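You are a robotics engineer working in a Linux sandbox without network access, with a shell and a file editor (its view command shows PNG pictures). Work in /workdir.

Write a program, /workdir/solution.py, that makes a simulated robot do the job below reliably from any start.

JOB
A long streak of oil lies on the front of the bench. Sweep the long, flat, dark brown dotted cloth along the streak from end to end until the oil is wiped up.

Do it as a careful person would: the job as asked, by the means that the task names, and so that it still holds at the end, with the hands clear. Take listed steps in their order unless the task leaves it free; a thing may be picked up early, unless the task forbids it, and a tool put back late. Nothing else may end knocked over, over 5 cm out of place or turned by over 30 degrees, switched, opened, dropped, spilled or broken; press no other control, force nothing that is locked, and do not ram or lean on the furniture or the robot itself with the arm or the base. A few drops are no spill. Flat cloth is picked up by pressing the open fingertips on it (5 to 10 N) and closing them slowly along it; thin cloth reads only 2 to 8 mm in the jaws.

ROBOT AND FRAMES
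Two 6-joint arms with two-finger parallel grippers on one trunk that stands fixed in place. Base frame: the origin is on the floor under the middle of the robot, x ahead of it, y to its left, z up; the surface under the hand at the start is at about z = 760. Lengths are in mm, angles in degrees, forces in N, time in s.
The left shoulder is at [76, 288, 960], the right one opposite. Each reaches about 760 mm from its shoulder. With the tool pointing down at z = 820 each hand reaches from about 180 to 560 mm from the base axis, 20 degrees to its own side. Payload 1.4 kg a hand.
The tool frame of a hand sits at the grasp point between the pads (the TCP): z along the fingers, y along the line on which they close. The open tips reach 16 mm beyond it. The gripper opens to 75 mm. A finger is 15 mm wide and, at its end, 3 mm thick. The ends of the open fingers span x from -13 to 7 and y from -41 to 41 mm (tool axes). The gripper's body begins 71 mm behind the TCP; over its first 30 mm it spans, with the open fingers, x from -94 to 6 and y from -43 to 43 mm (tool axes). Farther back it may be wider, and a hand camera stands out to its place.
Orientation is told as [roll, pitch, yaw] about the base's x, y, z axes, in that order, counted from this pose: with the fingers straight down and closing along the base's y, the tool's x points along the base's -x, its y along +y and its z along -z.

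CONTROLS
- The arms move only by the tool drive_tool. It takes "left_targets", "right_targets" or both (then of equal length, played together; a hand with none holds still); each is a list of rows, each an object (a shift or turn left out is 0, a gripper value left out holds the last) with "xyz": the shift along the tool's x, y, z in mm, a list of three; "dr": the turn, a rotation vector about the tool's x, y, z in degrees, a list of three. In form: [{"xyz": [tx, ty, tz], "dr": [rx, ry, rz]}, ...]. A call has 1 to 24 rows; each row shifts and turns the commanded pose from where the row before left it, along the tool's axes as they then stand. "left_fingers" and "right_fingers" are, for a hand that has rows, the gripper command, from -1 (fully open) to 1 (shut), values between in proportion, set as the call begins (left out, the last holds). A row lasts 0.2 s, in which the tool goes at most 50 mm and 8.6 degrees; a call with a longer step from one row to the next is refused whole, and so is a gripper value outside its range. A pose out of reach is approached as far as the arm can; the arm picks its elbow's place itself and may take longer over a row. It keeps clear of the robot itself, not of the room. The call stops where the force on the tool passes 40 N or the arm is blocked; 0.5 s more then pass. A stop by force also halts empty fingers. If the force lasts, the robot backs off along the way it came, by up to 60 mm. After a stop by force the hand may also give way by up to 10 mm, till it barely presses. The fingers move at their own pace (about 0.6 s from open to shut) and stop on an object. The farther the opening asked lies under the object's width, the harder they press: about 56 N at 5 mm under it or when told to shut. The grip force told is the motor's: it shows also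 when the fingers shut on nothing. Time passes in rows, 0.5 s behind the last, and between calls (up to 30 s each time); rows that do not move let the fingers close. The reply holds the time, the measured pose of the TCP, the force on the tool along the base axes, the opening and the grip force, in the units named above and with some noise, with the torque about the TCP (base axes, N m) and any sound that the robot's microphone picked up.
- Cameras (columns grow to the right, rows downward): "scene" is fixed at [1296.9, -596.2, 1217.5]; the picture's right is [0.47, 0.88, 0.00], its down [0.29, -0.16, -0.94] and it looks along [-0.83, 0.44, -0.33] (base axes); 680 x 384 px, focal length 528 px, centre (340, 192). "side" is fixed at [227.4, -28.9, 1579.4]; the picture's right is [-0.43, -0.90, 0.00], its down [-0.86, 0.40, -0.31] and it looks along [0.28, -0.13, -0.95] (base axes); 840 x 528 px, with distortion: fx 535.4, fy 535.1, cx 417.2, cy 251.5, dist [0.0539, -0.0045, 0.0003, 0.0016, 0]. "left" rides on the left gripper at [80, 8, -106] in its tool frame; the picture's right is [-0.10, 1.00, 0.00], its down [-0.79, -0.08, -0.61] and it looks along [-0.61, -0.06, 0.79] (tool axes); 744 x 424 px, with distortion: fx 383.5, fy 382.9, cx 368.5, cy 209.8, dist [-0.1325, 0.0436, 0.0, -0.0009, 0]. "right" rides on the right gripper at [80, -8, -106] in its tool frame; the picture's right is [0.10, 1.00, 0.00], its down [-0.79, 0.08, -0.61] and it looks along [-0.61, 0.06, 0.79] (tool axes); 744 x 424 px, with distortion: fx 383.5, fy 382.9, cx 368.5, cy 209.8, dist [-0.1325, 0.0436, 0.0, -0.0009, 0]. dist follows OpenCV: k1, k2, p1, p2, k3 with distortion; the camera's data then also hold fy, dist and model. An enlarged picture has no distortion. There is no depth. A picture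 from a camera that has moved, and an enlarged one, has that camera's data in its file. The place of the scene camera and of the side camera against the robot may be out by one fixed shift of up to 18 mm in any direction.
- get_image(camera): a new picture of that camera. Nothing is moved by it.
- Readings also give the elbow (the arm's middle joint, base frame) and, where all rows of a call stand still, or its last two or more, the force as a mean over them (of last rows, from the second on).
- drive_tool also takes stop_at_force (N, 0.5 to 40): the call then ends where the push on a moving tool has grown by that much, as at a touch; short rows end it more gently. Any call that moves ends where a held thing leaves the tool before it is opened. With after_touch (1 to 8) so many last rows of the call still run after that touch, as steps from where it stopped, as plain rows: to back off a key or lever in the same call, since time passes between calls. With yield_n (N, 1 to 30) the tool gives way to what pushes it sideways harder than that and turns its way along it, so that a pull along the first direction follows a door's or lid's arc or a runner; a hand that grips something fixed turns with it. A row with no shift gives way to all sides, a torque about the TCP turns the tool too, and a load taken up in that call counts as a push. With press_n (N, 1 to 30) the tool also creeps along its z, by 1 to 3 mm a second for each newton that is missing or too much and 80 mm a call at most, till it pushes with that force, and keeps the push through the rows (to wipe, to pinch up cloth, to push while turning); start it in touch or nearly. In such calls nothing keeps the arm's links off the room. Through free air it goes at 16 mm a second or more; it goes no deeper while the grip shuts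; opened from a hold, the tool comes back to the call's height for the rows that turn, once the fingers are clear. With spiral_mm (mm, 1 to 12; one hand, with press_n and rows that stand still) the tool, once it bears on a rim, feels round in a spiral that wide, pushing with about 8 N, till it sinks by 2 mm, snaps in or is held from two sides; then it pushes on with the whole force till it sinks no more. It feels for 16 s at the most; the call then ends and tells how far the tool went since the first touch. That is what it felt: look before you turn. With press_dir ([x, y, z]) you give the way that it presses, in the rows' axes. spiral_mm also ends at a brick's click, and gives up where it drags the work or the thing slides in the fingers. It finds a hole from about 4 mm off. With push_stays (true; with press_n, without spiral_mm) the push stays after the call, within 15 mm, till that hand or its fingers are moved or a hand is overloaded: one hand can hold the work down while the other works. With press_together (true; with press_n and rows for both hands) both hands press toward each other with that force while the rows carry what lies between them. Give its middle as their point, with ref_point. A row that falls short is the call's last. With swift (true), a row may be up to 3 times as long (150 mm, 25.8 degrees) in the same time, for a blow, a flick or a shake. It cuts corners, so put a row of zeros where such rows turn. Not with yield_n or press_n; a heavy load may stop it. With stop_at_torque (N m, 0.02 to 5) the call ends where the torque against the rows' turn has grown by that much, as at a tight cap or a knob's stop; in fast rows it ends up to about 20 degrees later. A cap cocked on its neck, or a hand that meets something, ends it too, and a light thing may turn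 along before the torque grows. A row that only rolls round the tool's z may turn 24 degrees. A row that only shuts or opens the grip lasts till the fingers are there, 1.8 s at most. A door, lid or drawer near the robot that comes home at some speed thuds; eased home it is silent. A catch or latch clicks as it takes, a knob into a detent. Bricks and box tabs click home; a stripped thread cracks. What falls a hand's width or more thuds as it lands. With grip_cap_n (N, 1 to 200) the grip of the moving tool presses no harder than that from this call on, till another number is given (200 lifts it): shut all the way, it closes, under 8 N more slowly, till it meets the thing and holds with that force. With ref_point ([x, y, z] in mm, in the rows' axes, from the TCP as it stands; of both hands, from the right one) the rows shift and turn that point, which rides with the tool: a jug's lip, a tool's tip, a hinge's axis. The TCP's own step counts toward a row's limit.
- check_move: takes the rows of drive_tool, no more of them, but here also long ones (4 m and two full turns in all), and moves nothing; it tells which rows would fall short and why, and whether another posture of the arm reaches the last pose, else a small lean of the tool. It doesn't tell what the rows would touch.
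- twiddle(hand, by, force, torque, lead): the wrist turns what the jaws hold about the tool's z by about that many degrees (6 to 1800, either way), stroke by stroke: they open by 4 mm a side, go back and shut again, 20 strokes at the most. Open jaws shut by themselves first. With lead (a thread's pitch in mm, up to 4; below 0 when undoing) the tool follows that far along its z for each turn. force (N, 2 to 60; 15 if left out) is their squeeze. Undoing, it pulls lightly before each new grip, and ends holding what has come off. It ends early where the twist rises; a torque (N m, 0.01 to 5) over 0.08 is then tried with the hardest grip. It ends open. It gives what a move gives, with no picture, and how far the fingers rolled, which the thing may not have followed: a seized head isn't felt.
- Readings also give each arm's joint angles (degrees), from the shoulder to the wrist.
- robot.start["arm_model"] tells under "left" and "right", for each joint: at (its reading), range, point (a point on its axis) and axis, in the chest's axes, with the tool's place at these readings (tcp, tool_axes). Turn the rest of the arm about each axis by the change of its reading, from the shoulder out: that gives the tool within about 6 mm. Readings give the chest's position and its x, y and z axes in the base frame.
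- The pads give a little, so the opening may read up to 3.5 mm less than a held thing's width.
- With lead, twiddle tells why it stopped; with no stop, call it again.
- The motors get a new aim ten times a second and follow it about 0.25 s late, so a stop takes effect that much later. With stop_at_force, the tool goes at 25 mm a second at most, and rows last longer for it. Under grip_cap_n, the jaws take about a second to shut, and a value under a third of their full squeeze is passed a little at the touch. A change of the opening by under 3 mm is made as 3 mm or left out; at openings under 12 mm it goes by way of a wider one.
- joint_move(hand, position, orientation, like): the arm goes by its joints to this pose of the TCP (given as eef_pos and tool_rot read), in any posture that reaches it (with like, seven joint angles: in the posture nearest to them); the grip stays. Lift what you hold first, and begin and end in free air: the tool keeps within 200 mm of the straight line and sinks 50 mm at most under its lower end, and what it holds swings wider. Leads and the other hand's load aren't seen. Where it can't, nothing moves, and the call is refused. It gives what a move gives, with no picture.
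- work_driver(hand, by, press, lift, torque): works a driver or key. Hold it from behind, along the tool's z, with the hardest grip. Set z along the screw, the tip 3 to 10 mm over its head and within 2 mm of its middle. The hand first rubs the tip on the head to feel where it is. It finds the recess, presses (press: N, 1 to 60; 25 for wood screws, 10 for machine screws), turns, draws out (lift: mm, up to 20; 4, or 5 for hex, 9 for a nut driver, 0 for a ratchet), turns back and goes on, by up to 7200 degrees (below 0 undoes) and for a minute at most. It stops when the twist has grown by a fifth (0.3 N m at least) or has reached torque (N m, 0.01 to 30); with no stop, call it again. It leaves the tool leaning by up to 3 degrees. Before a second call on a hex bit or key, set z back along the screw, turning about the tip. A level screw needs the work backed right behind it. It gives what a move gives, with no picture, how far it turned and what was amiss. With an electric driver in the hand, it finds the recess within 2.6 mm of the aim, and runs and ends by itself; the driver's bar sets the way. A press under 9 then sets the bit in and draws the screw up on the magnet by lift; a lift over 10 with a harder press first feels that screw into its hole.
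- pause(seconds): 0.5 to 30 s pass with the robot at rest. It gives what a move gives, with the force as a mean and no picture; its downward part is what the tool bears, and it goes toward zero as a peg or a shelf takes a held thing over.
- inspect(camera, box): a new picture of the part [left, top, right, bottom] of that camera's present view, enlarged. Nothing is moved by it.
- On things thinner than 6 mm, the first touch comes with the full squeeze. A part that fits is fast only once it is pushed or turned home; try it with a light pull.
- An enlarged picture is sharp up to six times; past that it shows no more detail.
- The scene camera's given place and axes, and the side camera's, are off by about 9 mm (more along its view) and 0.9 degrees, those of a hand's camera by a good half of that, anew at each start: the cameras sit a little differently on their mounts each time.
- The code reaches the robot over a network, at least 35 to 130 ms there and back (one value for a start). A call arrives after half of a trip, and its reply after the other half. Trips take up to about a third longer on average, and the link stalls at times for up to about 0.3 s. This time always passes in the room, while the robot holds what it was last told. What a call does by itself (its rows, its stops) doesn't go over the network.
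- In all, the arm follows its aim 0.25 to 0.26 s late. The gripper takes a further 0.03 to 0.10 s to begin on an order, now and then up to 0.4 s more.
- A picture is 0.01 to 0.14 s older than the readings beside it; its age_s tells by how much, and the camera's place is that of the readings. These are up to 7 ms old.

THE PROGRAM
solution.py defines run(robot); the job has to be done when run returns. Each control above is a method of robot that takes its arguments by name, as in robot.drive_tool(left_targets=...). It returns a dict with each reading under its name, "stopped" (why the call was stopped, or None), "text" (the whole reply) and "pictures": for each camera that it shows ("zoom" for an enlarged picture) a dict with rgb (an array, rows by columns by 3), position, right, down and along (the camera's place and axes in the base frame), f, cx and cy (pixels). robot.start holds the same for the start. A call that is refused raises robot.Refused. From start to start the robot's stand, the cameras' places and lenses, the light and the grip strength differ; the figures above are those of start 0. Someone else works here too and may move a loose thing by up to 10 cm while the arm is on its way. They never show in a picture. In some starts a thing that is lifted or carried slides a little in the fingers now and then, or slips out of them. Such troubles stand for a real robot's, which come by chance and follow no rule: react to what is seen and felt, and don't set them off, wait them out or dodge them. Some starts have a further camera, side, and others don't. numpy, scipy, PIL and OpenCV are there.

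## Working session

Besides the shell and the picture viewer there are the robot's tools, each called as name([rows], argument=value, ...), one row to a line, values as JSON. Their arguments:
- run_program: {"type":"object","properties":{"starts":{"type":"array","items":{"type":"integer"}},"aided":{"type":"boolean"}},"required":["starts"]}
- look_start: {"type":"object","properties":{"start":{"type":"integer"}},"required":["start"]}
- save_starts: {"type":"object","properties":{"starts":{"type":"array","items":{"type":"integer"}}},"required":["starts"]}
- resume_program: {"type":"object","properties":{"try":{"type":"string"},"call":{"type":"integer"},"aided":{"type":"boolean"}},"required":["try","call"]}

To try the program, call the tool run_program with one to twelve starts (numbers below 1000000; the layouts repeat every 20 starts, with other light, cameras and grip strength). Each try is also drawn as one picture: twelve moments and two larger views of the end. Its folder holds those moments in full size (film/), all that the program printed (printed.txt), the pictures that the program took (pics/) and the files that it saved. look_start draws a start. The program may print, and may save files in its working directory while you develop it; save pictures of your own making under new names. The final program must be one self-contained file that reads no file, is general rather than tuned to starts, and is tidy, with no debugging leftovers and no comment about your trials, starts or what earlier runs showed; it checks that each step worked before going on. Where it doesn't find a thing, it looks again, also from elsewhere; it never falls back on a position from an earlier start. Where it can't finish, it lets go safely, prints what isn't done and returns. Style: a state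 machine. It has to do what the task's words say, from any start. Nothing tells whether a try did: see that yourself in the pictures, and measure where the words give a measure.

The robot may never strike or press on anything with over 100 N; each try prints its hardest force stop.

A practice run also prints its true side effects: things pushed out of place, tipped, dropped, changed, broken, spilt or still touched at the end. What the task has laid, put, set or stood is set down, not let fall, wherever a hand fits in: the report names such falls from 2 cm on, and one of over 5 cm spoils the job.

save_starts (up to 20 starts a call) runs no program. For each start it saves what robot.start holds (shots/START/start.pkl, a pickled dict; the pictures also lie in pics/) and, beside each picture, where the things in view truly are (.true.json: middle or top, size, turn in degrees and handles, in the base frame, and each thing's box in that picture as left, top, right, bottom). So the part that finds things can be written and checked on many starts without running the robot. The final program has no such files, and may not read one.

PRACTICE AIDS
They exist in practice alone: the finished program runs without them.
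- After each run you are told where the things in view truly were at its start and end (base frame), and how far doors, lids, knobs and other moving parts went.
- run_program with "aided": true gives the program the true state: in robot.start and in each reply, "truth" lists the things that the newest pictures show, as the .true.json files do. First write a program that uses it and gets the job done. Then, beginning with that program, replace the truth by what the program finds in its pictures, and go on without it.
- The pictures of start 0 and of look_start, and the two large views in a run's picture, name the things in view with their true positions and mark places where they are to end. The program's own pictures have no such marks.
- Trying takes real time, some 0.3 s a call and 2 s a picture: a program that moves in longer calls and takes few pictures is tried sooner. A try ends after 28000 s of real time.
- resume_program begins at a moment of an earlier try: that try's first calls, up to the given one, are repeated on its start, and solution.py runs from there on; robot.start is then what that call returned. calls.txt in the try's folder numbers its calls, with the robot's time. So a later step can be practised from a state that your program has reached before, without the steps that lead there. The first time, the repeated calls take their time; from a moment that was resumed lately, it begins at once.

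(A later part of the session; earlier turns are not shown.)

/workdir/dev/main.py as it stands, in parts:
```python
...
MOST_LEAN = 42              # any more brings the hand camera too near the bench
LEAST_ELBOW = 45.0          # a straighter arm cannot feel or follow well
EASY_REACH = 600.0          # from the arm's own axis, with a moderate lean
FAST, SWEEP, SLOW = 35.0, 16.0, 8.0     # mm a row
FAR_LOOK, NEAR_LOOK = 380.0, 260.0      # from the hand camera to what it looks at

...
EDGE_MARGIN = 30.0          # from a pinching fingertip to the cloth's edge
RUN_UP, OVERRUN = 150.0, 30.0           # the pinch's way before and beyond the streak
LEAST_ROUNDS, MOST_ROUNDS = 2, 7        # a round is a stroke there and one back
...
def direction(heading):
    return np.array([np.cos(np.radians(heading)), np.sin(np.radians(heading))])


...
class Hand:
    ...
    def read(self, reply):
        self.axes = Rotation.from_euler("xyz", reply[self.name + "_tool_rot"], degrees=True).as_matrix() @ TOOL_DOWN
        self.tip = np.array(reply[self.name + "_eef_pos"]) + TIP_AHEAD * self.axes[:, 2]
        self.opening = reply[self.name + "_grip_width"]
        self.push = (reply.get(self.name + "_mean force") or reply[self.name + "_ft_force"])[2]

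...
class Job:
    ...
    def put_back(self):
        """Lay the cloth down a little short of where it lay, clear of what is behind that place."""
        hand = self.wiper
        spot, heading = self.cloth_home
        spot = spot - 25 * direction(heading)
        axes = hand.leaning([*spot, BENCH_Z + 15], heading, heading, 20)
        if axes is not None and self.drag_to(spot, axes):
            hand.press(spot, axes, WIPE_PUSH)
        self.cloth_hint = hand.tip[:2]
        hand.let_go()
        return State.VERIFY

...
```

View /workdir/runs/005_start0/film.png

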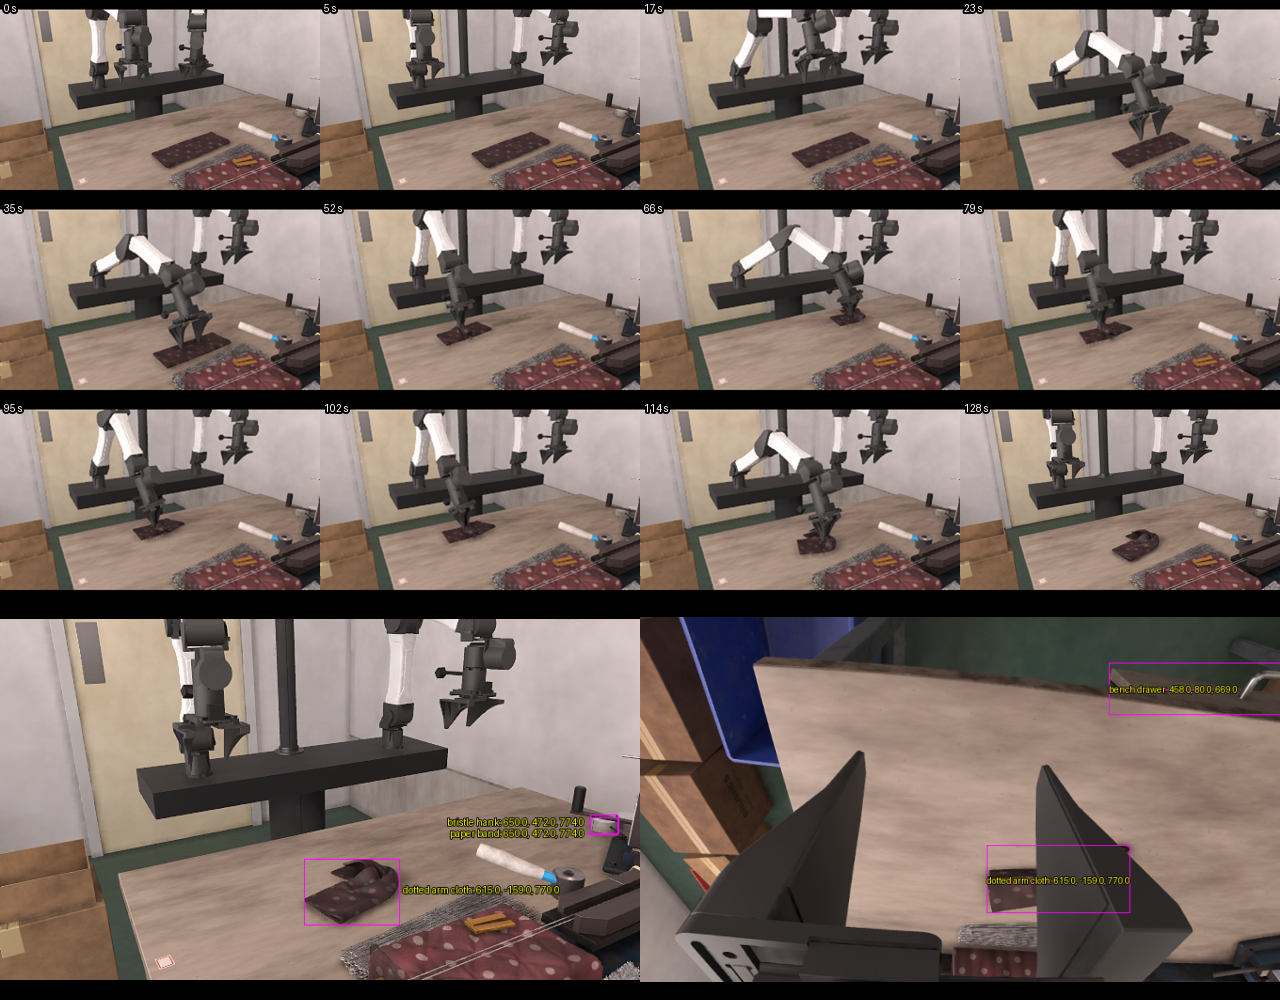

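```bash
cd /workdir && cat runs/005_start0/printed.txt && cut -c1-260 runs/005_start0/log.txt
```

```text
streak [463.6   2.7] [  0.8 100. ] 204.37654047515156 {'left': array([462.4,   4.1]), 'right': array([451. ,  -3.9])}
pinch [ 644. -148.] cloth [ 654.  -146.1] w 8.8 -> CARRY
Done: the oil is wiped up and the cloth lies on the bench.
survey find_oil find_cloth approach pinch carry sweep sweep check put_back verify
  1    1.6 survey     r n= 5 aim=[ 300. -340.  950.][0. 0. 0.] tip=[ 302.8 -338.8  946.6] rot=[0.0, 0.1, -0.4] camh=310 F=[2.9, 0.6, 1.5] w=75.0 g=0 el=104.4 TRUE [660.0, -142.0, 766.0] top 771.0 open 0.53
  2    4.1 survey     l n= 9 aim=[300. 340. 950.][-0.  0.  0.] tip=[298.2 340.  944.1] rot=[0.4, 0.7, 0.3] camh=307 F=[0.3, -0.3, -0.6] w=75.0 g=0 el=105.4 TRUE [660.0, -142.0, 766.0] top 771.0 open 0.53
  3 image side TRUE [660.0, -142.0, 766.0] top 771.0 open 0.53
  4 image scene TRUE [660.0, -142.0, 766.0] top 771.0 open 0.53
  5 image side TRUE [660.0, -142.0, 766.0] top 771.0 open 0.53
  6 image scene TRUE [660.0, -142.0, 766.0] top 771.0 open 0.53
  7    8.0 find_oil   l n=12 aim=[353.2  -7.1 971.9][  0. -14.  -0.] tip=[352.7  -4.2 973.9] rot=[-0.6, -13.8, -0.1] camh=313 F=[-4.2, 5.5, -2.7] w=75.0 g=0 el=60.1 TRUE [660.0, -142.0, 766.0] top 771.0 open 0.53
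  8 image left TRUE [660.0, -142.0, 766.0] top 771.0 open 0.53
  9   11.2 find_oil   l n=12 aim=[300. 340. 950.][0. 0. 0.] tip=[301.2 341.5 948.4] rot=[0.4, -0.6, 0.1] camh=310 F=[1.0, -0.5, 1.3] w=75.0 g=0 el=104.9 TRUE [660.0, -142.0, 766.0] top 771.0 open 0.53
 10   14.3 find_oil   r n=12 aim=[351.5  12.3 971.2][  0. -14.  -0.] tip=[348.2  11.  973.4] rot=[0.4, -14.0, 0.0] camh=313 F=[-4.6, -5.1, -2.5] w=75.0 g=0 el=59.3 TRUE [660.0, -142.0, 766.0] top 771.0 open 0.53
 11 image right TRUE [660.0, -142.0, 766.0] top 771.0 open 0.53
 12   16.8 find_cloth r n= 8 aim=[ 527.9 -136.7  959.7][  0. -22.  -0.] tip=[ 523.  -135.9  965.1] rot=[-0.4, -21.9, 0.1] camh=289 F=[-6.6, -1.8, -2.4] w=75.0 g=0 el=47.5 TRUE [660.0, -142.0, 766.0] top 771.0 open 0.53
 13 image right TRUE [660.0, -142.0, 766.0] top 771.0 open 0.53
find_cloth [ 650.4 -145.2] 25572.0 None
 14   18.7 approach   r n= 5 aim=[ 589.  -142.8  870. ][ -0.  -24.    5.4] tip=[ 584.6 -140.9  874.3] rot=[-0.2, -23.5, 5.3] camh=195 F=[-8.0, -2.2, -0.9] w=75.0 g=0 el=45.5 TRUE [660.0, -142.0, 766.0] top 771.0 open 0.53
 15 image right TRUE [660.0, -142.0, 766.0] top 771.0 open 0.53
approach [ 654.  -146.1] 26248.0 (array([ 644., -148.]), 5.205286689723948)
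 16   23.1 pinch      r n=17 aim=[ 644. -148.  782.][  0.  -30.    5.2] tip=[ 646.6 -144.3  793.2] rot=[0.3, -30.8, 5.1] camh=98 F=[0.98, 0.79, 2.05] w=75.0 g=0 el=42.4 TRUE [660.0, -142.0, 766.0] top 771.0 open 0.53
 17   24.5 pinch      r n= 4 aim=[ 642.7 -149.9  775. ][ -0.1 -29.6   5.3] tip=[ 643.7 -145.7  781.7] rot=[0.2, -30.5, 5.2] camh=87 F=[2.93, 1.4, 1.19] w=75.0 g=0 el=45.1 TRUE [660.0, -142.0, 766.0] top 771.0 open 0.53
 18   26.0 pinch      r n= 4 aim=[ 642.9 -151.   768. ][ -0.2 -29.3   5.3] tip=[ 643.7 -147.3  773.7] rot=[0.0, -29.9, 5.4] camh=80 F=[-4.48, -0.73, 1.34] w=75.0 g=0 el=43.9 TRUE [660.0, -142.0, 766.0] top 771.0 open 0.53
 19   27.5 pinch      r n= 4 aim=[ 643.  -151.3  761. ][ -0.2 -29.4   5.2] tip=[ 645.6 -148.   768.7] rot=[0.0, -30.1, 5.2] camh=75 F=[-9.44, -2.05, 1.69] w=75.0 g=0 el=43.7 TRUE [660.0, -142.0, 765.0] top 771.0 open 0.53
 20   28.9 pinch      r n= 4 aim=[ 642.2 -151.3  754. ][ -0.2 -29.3   5.2] tip=[ 647.1 -147.5  767.6] rot=[0.1, -30.5, 5.2] camh=73 F=[0.35, 0.74, 3.11] w=75.0 g=0 el=43.9 TRUE [661.0, -142.0, 765.0] top 771.0 open 0.52
 21   30.4 pinch      r n= 4 aim=[ 640.7 -151.6  747. ][ -0.3 -29.1   5.2] tip=[ 651.3 -146.3  766.2] rot=[0.4, -31.7, 5.0] camh=68 F=[5.97, 1.84, 4.02] w=75.0 g=0 el=45.2 TRUE [665.0, -141.0, 765.0] top 771.0 open 0.52
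 22   32.0 pinch      r n= 4 aim=[ 637.  -152.4  740. ][ -0.5 -28.2   5.3] tip=[ 651.1 -146.4  765.8] rot=[0.4, -31.7, 5.0] camh=68 F=[1.5, 1.14, 5.22] w=75.0 g=0 el=45.2 TRUE [664.0, -141.0, 765.0] top 771.0 open 0.52
 23   33.5 pinch      r n= 4 aim=[ 633.5 -153.3  733. ][ -0.7 -27.4   5.3] tip=[ 651.  -146.   765.1] rot=[0.4, -32.0, 5.0] camh=67 F=[2.92, 0.91, 6.69] w=75.0 g=0 el=46.3 TRUE [665.0, -141.0, 765.0] top 771.0 open 0.52
 24   34.9 pinch      r n= 4 aim=[ 630.  -154.2  726. ][ -0.9 -26.4   5.4] tip=[ 651.  -146.1  764.8] rot=[0.4, -31.8, 4.9] camh=67 F=[-2.69, -0.91, 6.89] w=75.0 g=0 el=45.6 TRUE [665.0, -141.0, 765.0] top 771.0 open 0.52
 25   36.4 pinch      r n= 4 aim=[ 626.5 -155.2  719. ][ -1.1 -25.5   5.6] tip=[ 650.9 -145.7  764.4] rot=[0.4, -31.5, 4.9] camh=67 F=[-4.02, -0.82, 8.37] w=75.0 g=0 el=44.7 TRUE [665.0, -141.0, 765.0] top 771.0 open 0.52
 26 image right TRUE [665.0, -141.0, 765.0] top 771.0 open 0.52
 27   37.8 pinch      r n= 2 aim=[ 626.5 -155.2  719. ][ -1.1 -25.5   5.6] tip=[ 652.6 -144.9  764.2] rot=[0.6, -31.8, 4.9] camh=66 F=[-7.27, -1.63, 8.31] w=60.2 g=0 el=44.2 TRUE [664.0, -140.0, 766.0] top 786.0 open 0.51
 28   43.7 pinch      r n= 2 aim=[ 626.5 -155.2  719. ][ -1.1 -25.5   5.6] tip=[ 656.  -144.6  764.3] rot=[0.7, -32.7, 4.8] camh=64 F=[-1.19, 0.06, 7.51] w=45.2 g=0 el=44.6 TRUE [664.0, -140.0, 767.0] top 793.0 open 0.48
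 29   45.1 pinch      r n= 2 aim=[ 626.5 -155.2  719. ][ -1.1 -25.5   5.6] tip=[ 658.3 -143.7  764.3] rot=[0.8, -33.1, 4.8] camh=63 F=[0.85, 0.62, 7.96] w=29.1 g=1 el=44.2 TRUE [665.0, -139.0, 767.0] top 793.0 open 0.46
 30   46.4 pinch      r n= 2 aim=[ 626.5 -155.2  719. ][ -1.1 -25.5   5.6] tip=[ 659.4 -143.3  764.8] rot=[0.8, -33.3, 4.8] camh=63 F=[1.14, 0.57, 7.29] w=15.6 g=6 el=44.2 TRUE [665.0, -140.0, 768.0] top 796.0 open 0.43
 31   47.7 pinch      r n= 2 aim=[ 626.5 -155.2  719. ][ -1.1 -25.5   5.6] tip=[ 660.6 -143.3  765.3] rot=[0.8, -33.7, 4.7] camh=63 F=[0.78, 0.16, 6.65] w=8.8 g=50 el=44.3 TRUE [664.0, -140.0, 768.0] top 797.0 open 0.41
 32   52.3 carry      r n=20 aim=[ 461.5 -249.4  785. ][  3.1 -21.8  -1.1] tip=[ 459.5 -246.9  780.9] rot=[3.2, -21.4, -0.7] camh=105 F=[4.1, 0.1, -2.3] w=8.7 g=49 el=112.1 TRUE [473.0, -240.0, 772.0] top 815.0 open 0.39
 33   54.8 sweep      r n= 9 aim=[ 461.5 -249.4  782. ][  3.1 -21.8  -1.1] tip=[ 463.8 -246.6  788.5] rot=[3.3, -22.5, -0.8] camh=111 F=[0.02, 0.66, 1.95] w=8.7 g=48 el=111.8 TRUE [470.0, -242.0, 774.0] top 823.0 open 0.38
 34   56.2 sweep      r n= 4 aim=[ 460.4 -250.9  775. ][  3.  -21.4  -1.2] tip=[ 461.8 -247.1  781.1] rot=[3.2, -22.0, -0.8] camh=104 F=[-2.95, 0.35, 1.25] w=8.7 g=48 el=112.2 TRUE [469.0, -242.0, 772.0] top 816.0 open 0.39
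 35   57.7 sweep      r n= 4 aim=[ 460.3 -252.1  768. ][  2.9 -21.3  -1.3] tip=[ 463.3 -247.4  774.1] rot=[3.2, -21.9, -0.8] camh=98 F=[-0.29, 0.77, 2.46] w=8.7 g=49 el=112.2 TRUE [470.0, -242.0, 770.0] top 809.0 open 0.4
 36   59.2 sweep      r n= 4 aim=[ 459.4 -253.1  761. ][  2.9 -21.3  -1.5] tip=[ 464.6 -248.6  769. ] rot=[3.3, -22.4, -1.1] camh=91 F=[0.01, 0.59, 3.13] w=8.7 g=48 el=112.7 TRUE [470.0, -243.0, 769.0] top 804.0 open 0.4
 37   60.6 sweep      r n= 4 aim=[ 457.9 -253.5  754. ][  2.8 -21.   -1.5] tip=[ 465.7 -248.8  766.2] rot=[3.3, -22.9, -1.0] camh=87 F=[-3.13, 0.9, 5.84] w=8.5 g=47 el=113.3 TRUE [471.0, -243.0, 769.0] top 801.0 open 0.4
 38   66.1 sweep      r n=24 aim=[461.1 130.9 754. ][ 19.8 -17.2  -3.5] tip=[474.3  96.9 770.5] rot=[18.0, -19.4, -3.9] camh=92 F=[-6.6, -8.6, 5.1] w=8.3 g=46 el=61.5 TRUE [471.0, 90.0, 770.0] top 803.0 open 0.37
 39   67.2 sweep      r n= 2 aim=[461.1 130.9 754. ][ 19.8 -17.2  -3.5] tip=[473.1 127.4 771. ] rot=[19.9, -19.6, -4.5] camh=90 F=[-6.7, -9.0, 3.0] w=8.3 g=46 el=53.4 TRUE [469.0, 120.0, 770.0] top 803.0 open 0.37
 40   72.8 sweep      r n=24 aim=[ 457.9 -253.5  754. ][  3.1 -21.8  -1.1] tip=[ 475.9 -201.6  767. ] rot=[9.4, -24.8, -2.3] camh=82 F=[4.7, 4.6, 2.3] w=8.3 g=46 el=112.0 TRUE [483.0, -191.0, 769.0] top 801.0 open 0.4
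 41   73.8 sweep      r n= 2 aim=[ 457.9 -253.5  754. ][  3.1 -21.8  -1.1] tip=[ 475.5 -233.7  766.8] rot=[7.6, -25.4, -2.0] camh=81 F=[2.3, 3.3, 2.9] w=8.3 g=46 el=114.0 TRUE [482.0, -223.0, 769.0] top 801.0 open 0.41
 42   77.1 sweep      r n=13 aim=[ 461.5 -249.4  782. ][  3.1 -21.8  -1.1] tip=[ 464.2 -242.2  786.6] rot=[4.9, -22.3, -1.6] camh=109 F=[0.51, 0.23, 2.23] w=8.2 g=46 el=111.8 TRUE [472.0, -234.0, 773.0] top 821.0 open 0.38
 43   78.6 sweep      r n= 4 aim=[ 460.2 -253.1  775. ][  2.2 -21.5  -0.8] tip=[ 463.5 -245.4  780.8] rot=[4.1, -22.4, -1.5] camh=103 F=[0.09, 0.7, 2.0] w=8.2 g=46 el=112.4 TRUE [472.0, -235.0, 772.0] top 816.0 open 0.38
 44   80.1 sweep      r n= 4 aim=[ 459.2 -255.1  768. ][  1.7 -21.2  -0.6] tip=[ 464.2 -246.6  775. ] rot=[3.6, -22.5, -1.0] camh=97 F=[0.21, 0.9, 2.85] w=8.2 g=46 el=112.6 TRUE [472.0, -235.0, 771.0] top 810.0 open 0.38
 45   81.5 sweep      r n= 4 aim=[ 457.9 -256.5  761. ][  1.4 -20.9  -0.7] tip=[ 465.6 -247.6  772.1] rot=[3.5, -22.7, -1.1] camh=94 F=[-1.64, 0.48, 4.68] w=8.2 g=45 el=112.8 TRUE [472.0, -236.0, 770.0] top 807.0 open 0.38
 46   83.0 sweep      r n= 4 aim=[ 455.8 -257.4  754. ][  1.2 -20.4  -0.7] tip=[ 467.8 -247.7  770.2] rot=[3.5, -23.2, -1.1] camh=91 F=[-3.03, 0.31, 7.02] w=8.2 g=46 el=112.8 TRUE [473.0, -236.0, 770.0] top 805.0 open 0.38
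 47   88.5 sweep      r n=24 aim=[471.1 126.9 754. ][ 21.2 -18.8  -4. ] tip=[484.2  88.5 772.8] rot=[18.1, -20.6, -4.2] camh=91 F=[-1.2, -2.9, 4.0] w=8.2 g=45 el=62.3 TRUE [481.0, 82.0, 770.0] top 805.0 open 0.33
 48   89.6 sweep      r n= 2 aim=[471.1 126.9 754. ][ 21.2 -18.8  -4. ] tip=[485.2 121.9 772.5] rot=[21.1, -21.6, -5.2] camh=87 F=[-8.7, -11.2, 5.3] w=8.2 g=46 el=56.2 TRUE [482.0, 116.0, 770.0] top 804.0 open 0.33
 49   95.1 sweep      r n=24 aim=[ 443.8 -257.3  754. ][  3.2 -21.8  -1.1] tip=[ 463.8 -187.   769.1] rot=[10.8, -24.7, -2.8] camh=84 F=[4.1, 3.6, 1.9] w=8.2 g=45 el=114.9 TRUE [469.0, -174.0, 769.0] top 803.0 open 0.38
 50   96.4 sweep      r n= 3 aim=[ 443.8 -257.3  754. ][  3.2 -21.8  -1.1] tip=[ 466.6 -233.1  768.5] rot=[8.2, -26.3, -2.0] camh=81 F=[3.0, 3.6, 3.3] w=8.2 g=46 el=117.6 TRUE [471.0, -220.0, 769.0] top 803.0 open 0.38
 51   99.2 check      l n=11 aim=[350.8  -4.4 971.9][  0. -14.  -0.] tip=[350.4  -5.1 971.5] rot=[-0.5, -14.1, 0.0] camh=310 F=[-4.5, 4.7, -1.9] w=75.0 g=0 el=61.5 TRUE [471.0, -220.0, 769.0] top 803.0 open 0.38
 52 image left TRUE [471.0, -220.0, 769.0] top 803.0 open 0.38
 53  102.3 check      l n=11 aim=[300. 340. 950.][0. 0. 0.] tip=[297.  338.1 952.6] rot=[0.5, -0.1, 0.3] camh=315 F=[-2.8, 0.7, -1.3] w=75.0 g=0 el=104.7 TRUE [471.0, -221.0, 769.0] top 803.0 open 0.39
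 54  105.8 put_back   r n=14 aim=[ 619.1 -150.3  785. ][  0.  -26.    5.2] tip=[ 620.  -148.9  789. ] rot=[1.4, -26.1, 4.2] camh=104 F=[-11.3, -4.2, 0.3] w=8.2 g=45 el=48.3 TRUE [601.0, -160.0, 775.0] top 822.0 open 0.36
 55  108.3 put_back   r n= 9 aim=[ 619.1 -150.3  782. ][  0.  -26.    5.2] tip=[ 621.7 -148.4  790. ] rot=[1.5, -26.6, 4.1] camh=104 F=[1.11, -0.22, 1.81] w=8.2 g=45 el=48.3 TRUE [604.0, -159.0, 776.0] top 823.0 open 0.36
 56  109.7 put_back   r n= 4 aim=[ 617.8 -151.2  775. ][ -0.7 -25.7   5.7] tip=[ 622.1 -148.5  784.7] rot=[1.3, -26.8, 4.3] camh=98 F=[0.94, 0.01, 1.81] w=8.2 g=45 el=49.2 TRUE [604.0, -159.0, 774.0] top 817.0 open 0.36
 57  111.2 put_back   r n= 4 aim=[ 616.3 -152.1  768. ][ -1.4 -25.3   6.2] tip=[ 622.1 -148.8  778.7] rot=[0.7, -26.7, 4.5] camh=92 F=[-1.76, -1.1, 1.81] w=8.2 g=46 el=49.2 TRUE [604.0, -159.0, 772.0] top 811.0 open 0.36
 58  112.6 put_back   r n= 4 aim=[ 614.8 -152.8  761. ][ -1.7 -24.9   6.5] tip=[ 623.  -148.6  773.2] rot=[0.1, -26.8, 5.1] camh=87 F=[-6.05, -2.29, 2.66] w=8.2 g=46 el=49.2 TRUE [605.0, -159.0, 771.0] top 806.0 open 0.36
 59  114.1 put_back   r n= 4 aim=[ 612.9 -153.6  754. ][ -1.8 -24.5   6.6] tip=[ 623.4 -148.4  771.7] rot=[0.2, -26.9, 5.1] camh=85 F=[-6.27, -2.31, 3.35] w=8.2 g=45 el=49.4 TRUE [605.0, -159.0, 771.0] top 805.0 open 0.36
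 60  115.5 put_back   r n= 4 aim=[ 610.8 -154.6  747. ][ -1.8 -24.1   6.6] tip=[ 624.6 -148.3  768.3] rot=[0.2, -27.5, 5.0] camh=80 F=[6.2, 1.6, 4.78] w=8.2 g=45 el=50.9 TRUE [606.0, -159.0, 770.0] top 801.0 open 0.36
 61  116.8 put_back   r n= 2 aim=[ 610.8 -154.6  747. ][ -1.8 -24.1   6.6] tip=[ 624.4 -148.8  767.5] rot=[-0.1, -27.3, 5.3] camh=80 F=[-5.0, -1.67, 3.56] w=26.2 g=0 el=50.4 TRUE [607.0, -160.0, 771.0] top 803.0 open 0.37
 62  118.0 put_back   r n= 2 aim=[ 610.8 -154.6  747. ][ -1.8 -24.1   6.6] tip=[ 625.7 -150.4  766.7] rot=[-0.8, -27.8, 5.8] camh=78 F=[3.48, 0.89, 3.76] w=48.8 g=0 el=50.9 TRUE [610.0, -161.0, 770.0] top 807.0 open 0.39
 63  119.3 put_back   r n= 2 aim=[ 610.8 -154.6  747. ][ -1.8 -24.1   6.6] tip=[ 624.9 -153.   767.4] rot=[-1.6, -27.5, 5.8] camh=79 F=[-3.59, -1.3, 3.83] w=74.6 g=0 el=50.5 TRUE [614.0, -160.0, 769.0] top 809.0 open 0.4
 64  121.8 put_back   r n= 9 aim=[ 586.2 -163.1  870. ][ -1.6 -27.5   5.8] tip=[ 590.9 -163.7  864.5] rot=[-1.8, -27.4, 5.8] camh=177 F=[11.1, 2.3, -0.7] w=74.8 g=0 el=58.8 TRUE [615.0, -159.0, 770.0] top 801.0 open 0.4
 65  124.4 verify     r n=10 aim=[340.1   4.3 971.2][  0. -14.  -0.] tip=[339.2   6.5 963.3] rot=[-0.4, -13.6, 0.2] camh=304 F=[-1.3, -2.3, -2.8] w=74.8 g=0 el=64.7 TRUE [615.0, -159.0, 770.0] top 801.0 open 0.4
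 66 image right TRUE [615.0, -159.0, 770.0] top 801.0 open 0.4
 67  127.5 verify     r n=11 aim=[ 300. -340.  950.][-0.  0.  0.] tip=[ 302.8 -336.9  948.5] rot=[-0.4, -0.5, -0.4] camh=311 F=[-2.8, 0.1, -2.0] w=74.8 g=0 el=104.6 TRUE [615.0, -159.0, 770.0] top 801.0 open 0.4
```

```bash
cd /workdir && python3 - <<'E'
s=open('dev/main.py').read()
s=s.replace("FAST, SWEEP, SLOW = 35.0, 16.0, 8.0 ","FAST, SWEEP, SLOW = 35.0, 18.0, 8.0 ")
s=s.replace("FAR_LOOK, NEAR_LOOK = 380.0, 260.0","FAR_LOOK, NEAR_LOOK = 380.0, 290.0")
s=s.replace("RUN_UP, OVERRUN = 150.0, 30.0","RUN_UP, OVERRUN = 165.0, 30.0")
s=s.replace("LEAST_ELBOW = 45.0 ","LEAST_ELBOW = 40.0 ")
s=s.replace('''        """Lay the cloth down a little short of where it lay, clear of what is behind that place."""
        hand = self.wiper
        spot, heading = self.cloth_home
        spot = spot - 25 * direction(heading)
''','''        """Draw the cloth back to where it lay and release it on the bench."""
        hand = self.wiper
        spot, heading = self.cloth_home
''')
open('dev/main.py','w').write(s)
E
cat dev/main.py dev/wrap.py > solution.py && python3 -c "import ast;ast.parse(open('solution.py').read())" && cat dev/t3.py
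```

```text
import sys,time; sys.path.insert(0,'dev')
from main import *; import pickle, json, main
np.set_printoptions(precision=0,suppress=True,linewidth=200)
def lean(a): return None if a is None else round(np.degrees(np.arccos(-a[2,2])))
for i in [0,4,18,39]:
  s=pickle.load(open(f'shots/{i}/start.pkl','rb'))
  class R: start=s
  for name,sg in (('right',1),('left',-1)):
    h=Hand(R,name); t=time.time()
    print(i,name,[lean(h.leaning([x,y*sg,775],6*sg,6*sg,20)) for x,y in [(645,-142),(645,-92),(600,-92),(640,-40),(680,-92)]],[lean(h.leaning([x,y*sg,760],heading_of(np.array([x,y*sg])-h.base),0,22)) for x,y in [(410,-250),(460,-250),(460,0),(460,180),(500,200)]],round(time.time()-t,1))
    h.fly=lambda tip,axes:(print('   ',tip,lean(axes),end=''),False)[1]
    for sp in [(410,0),(460,50),(460,-50),(660,-142),(660,-92),(660,50)]: h.look_at(np.array(sp)*[1,sg],760,FAR_LOOK)
    h.look_at(np.array([660,-92*sg]),766,NEAR_LOOK,6*sg,24); print()
```

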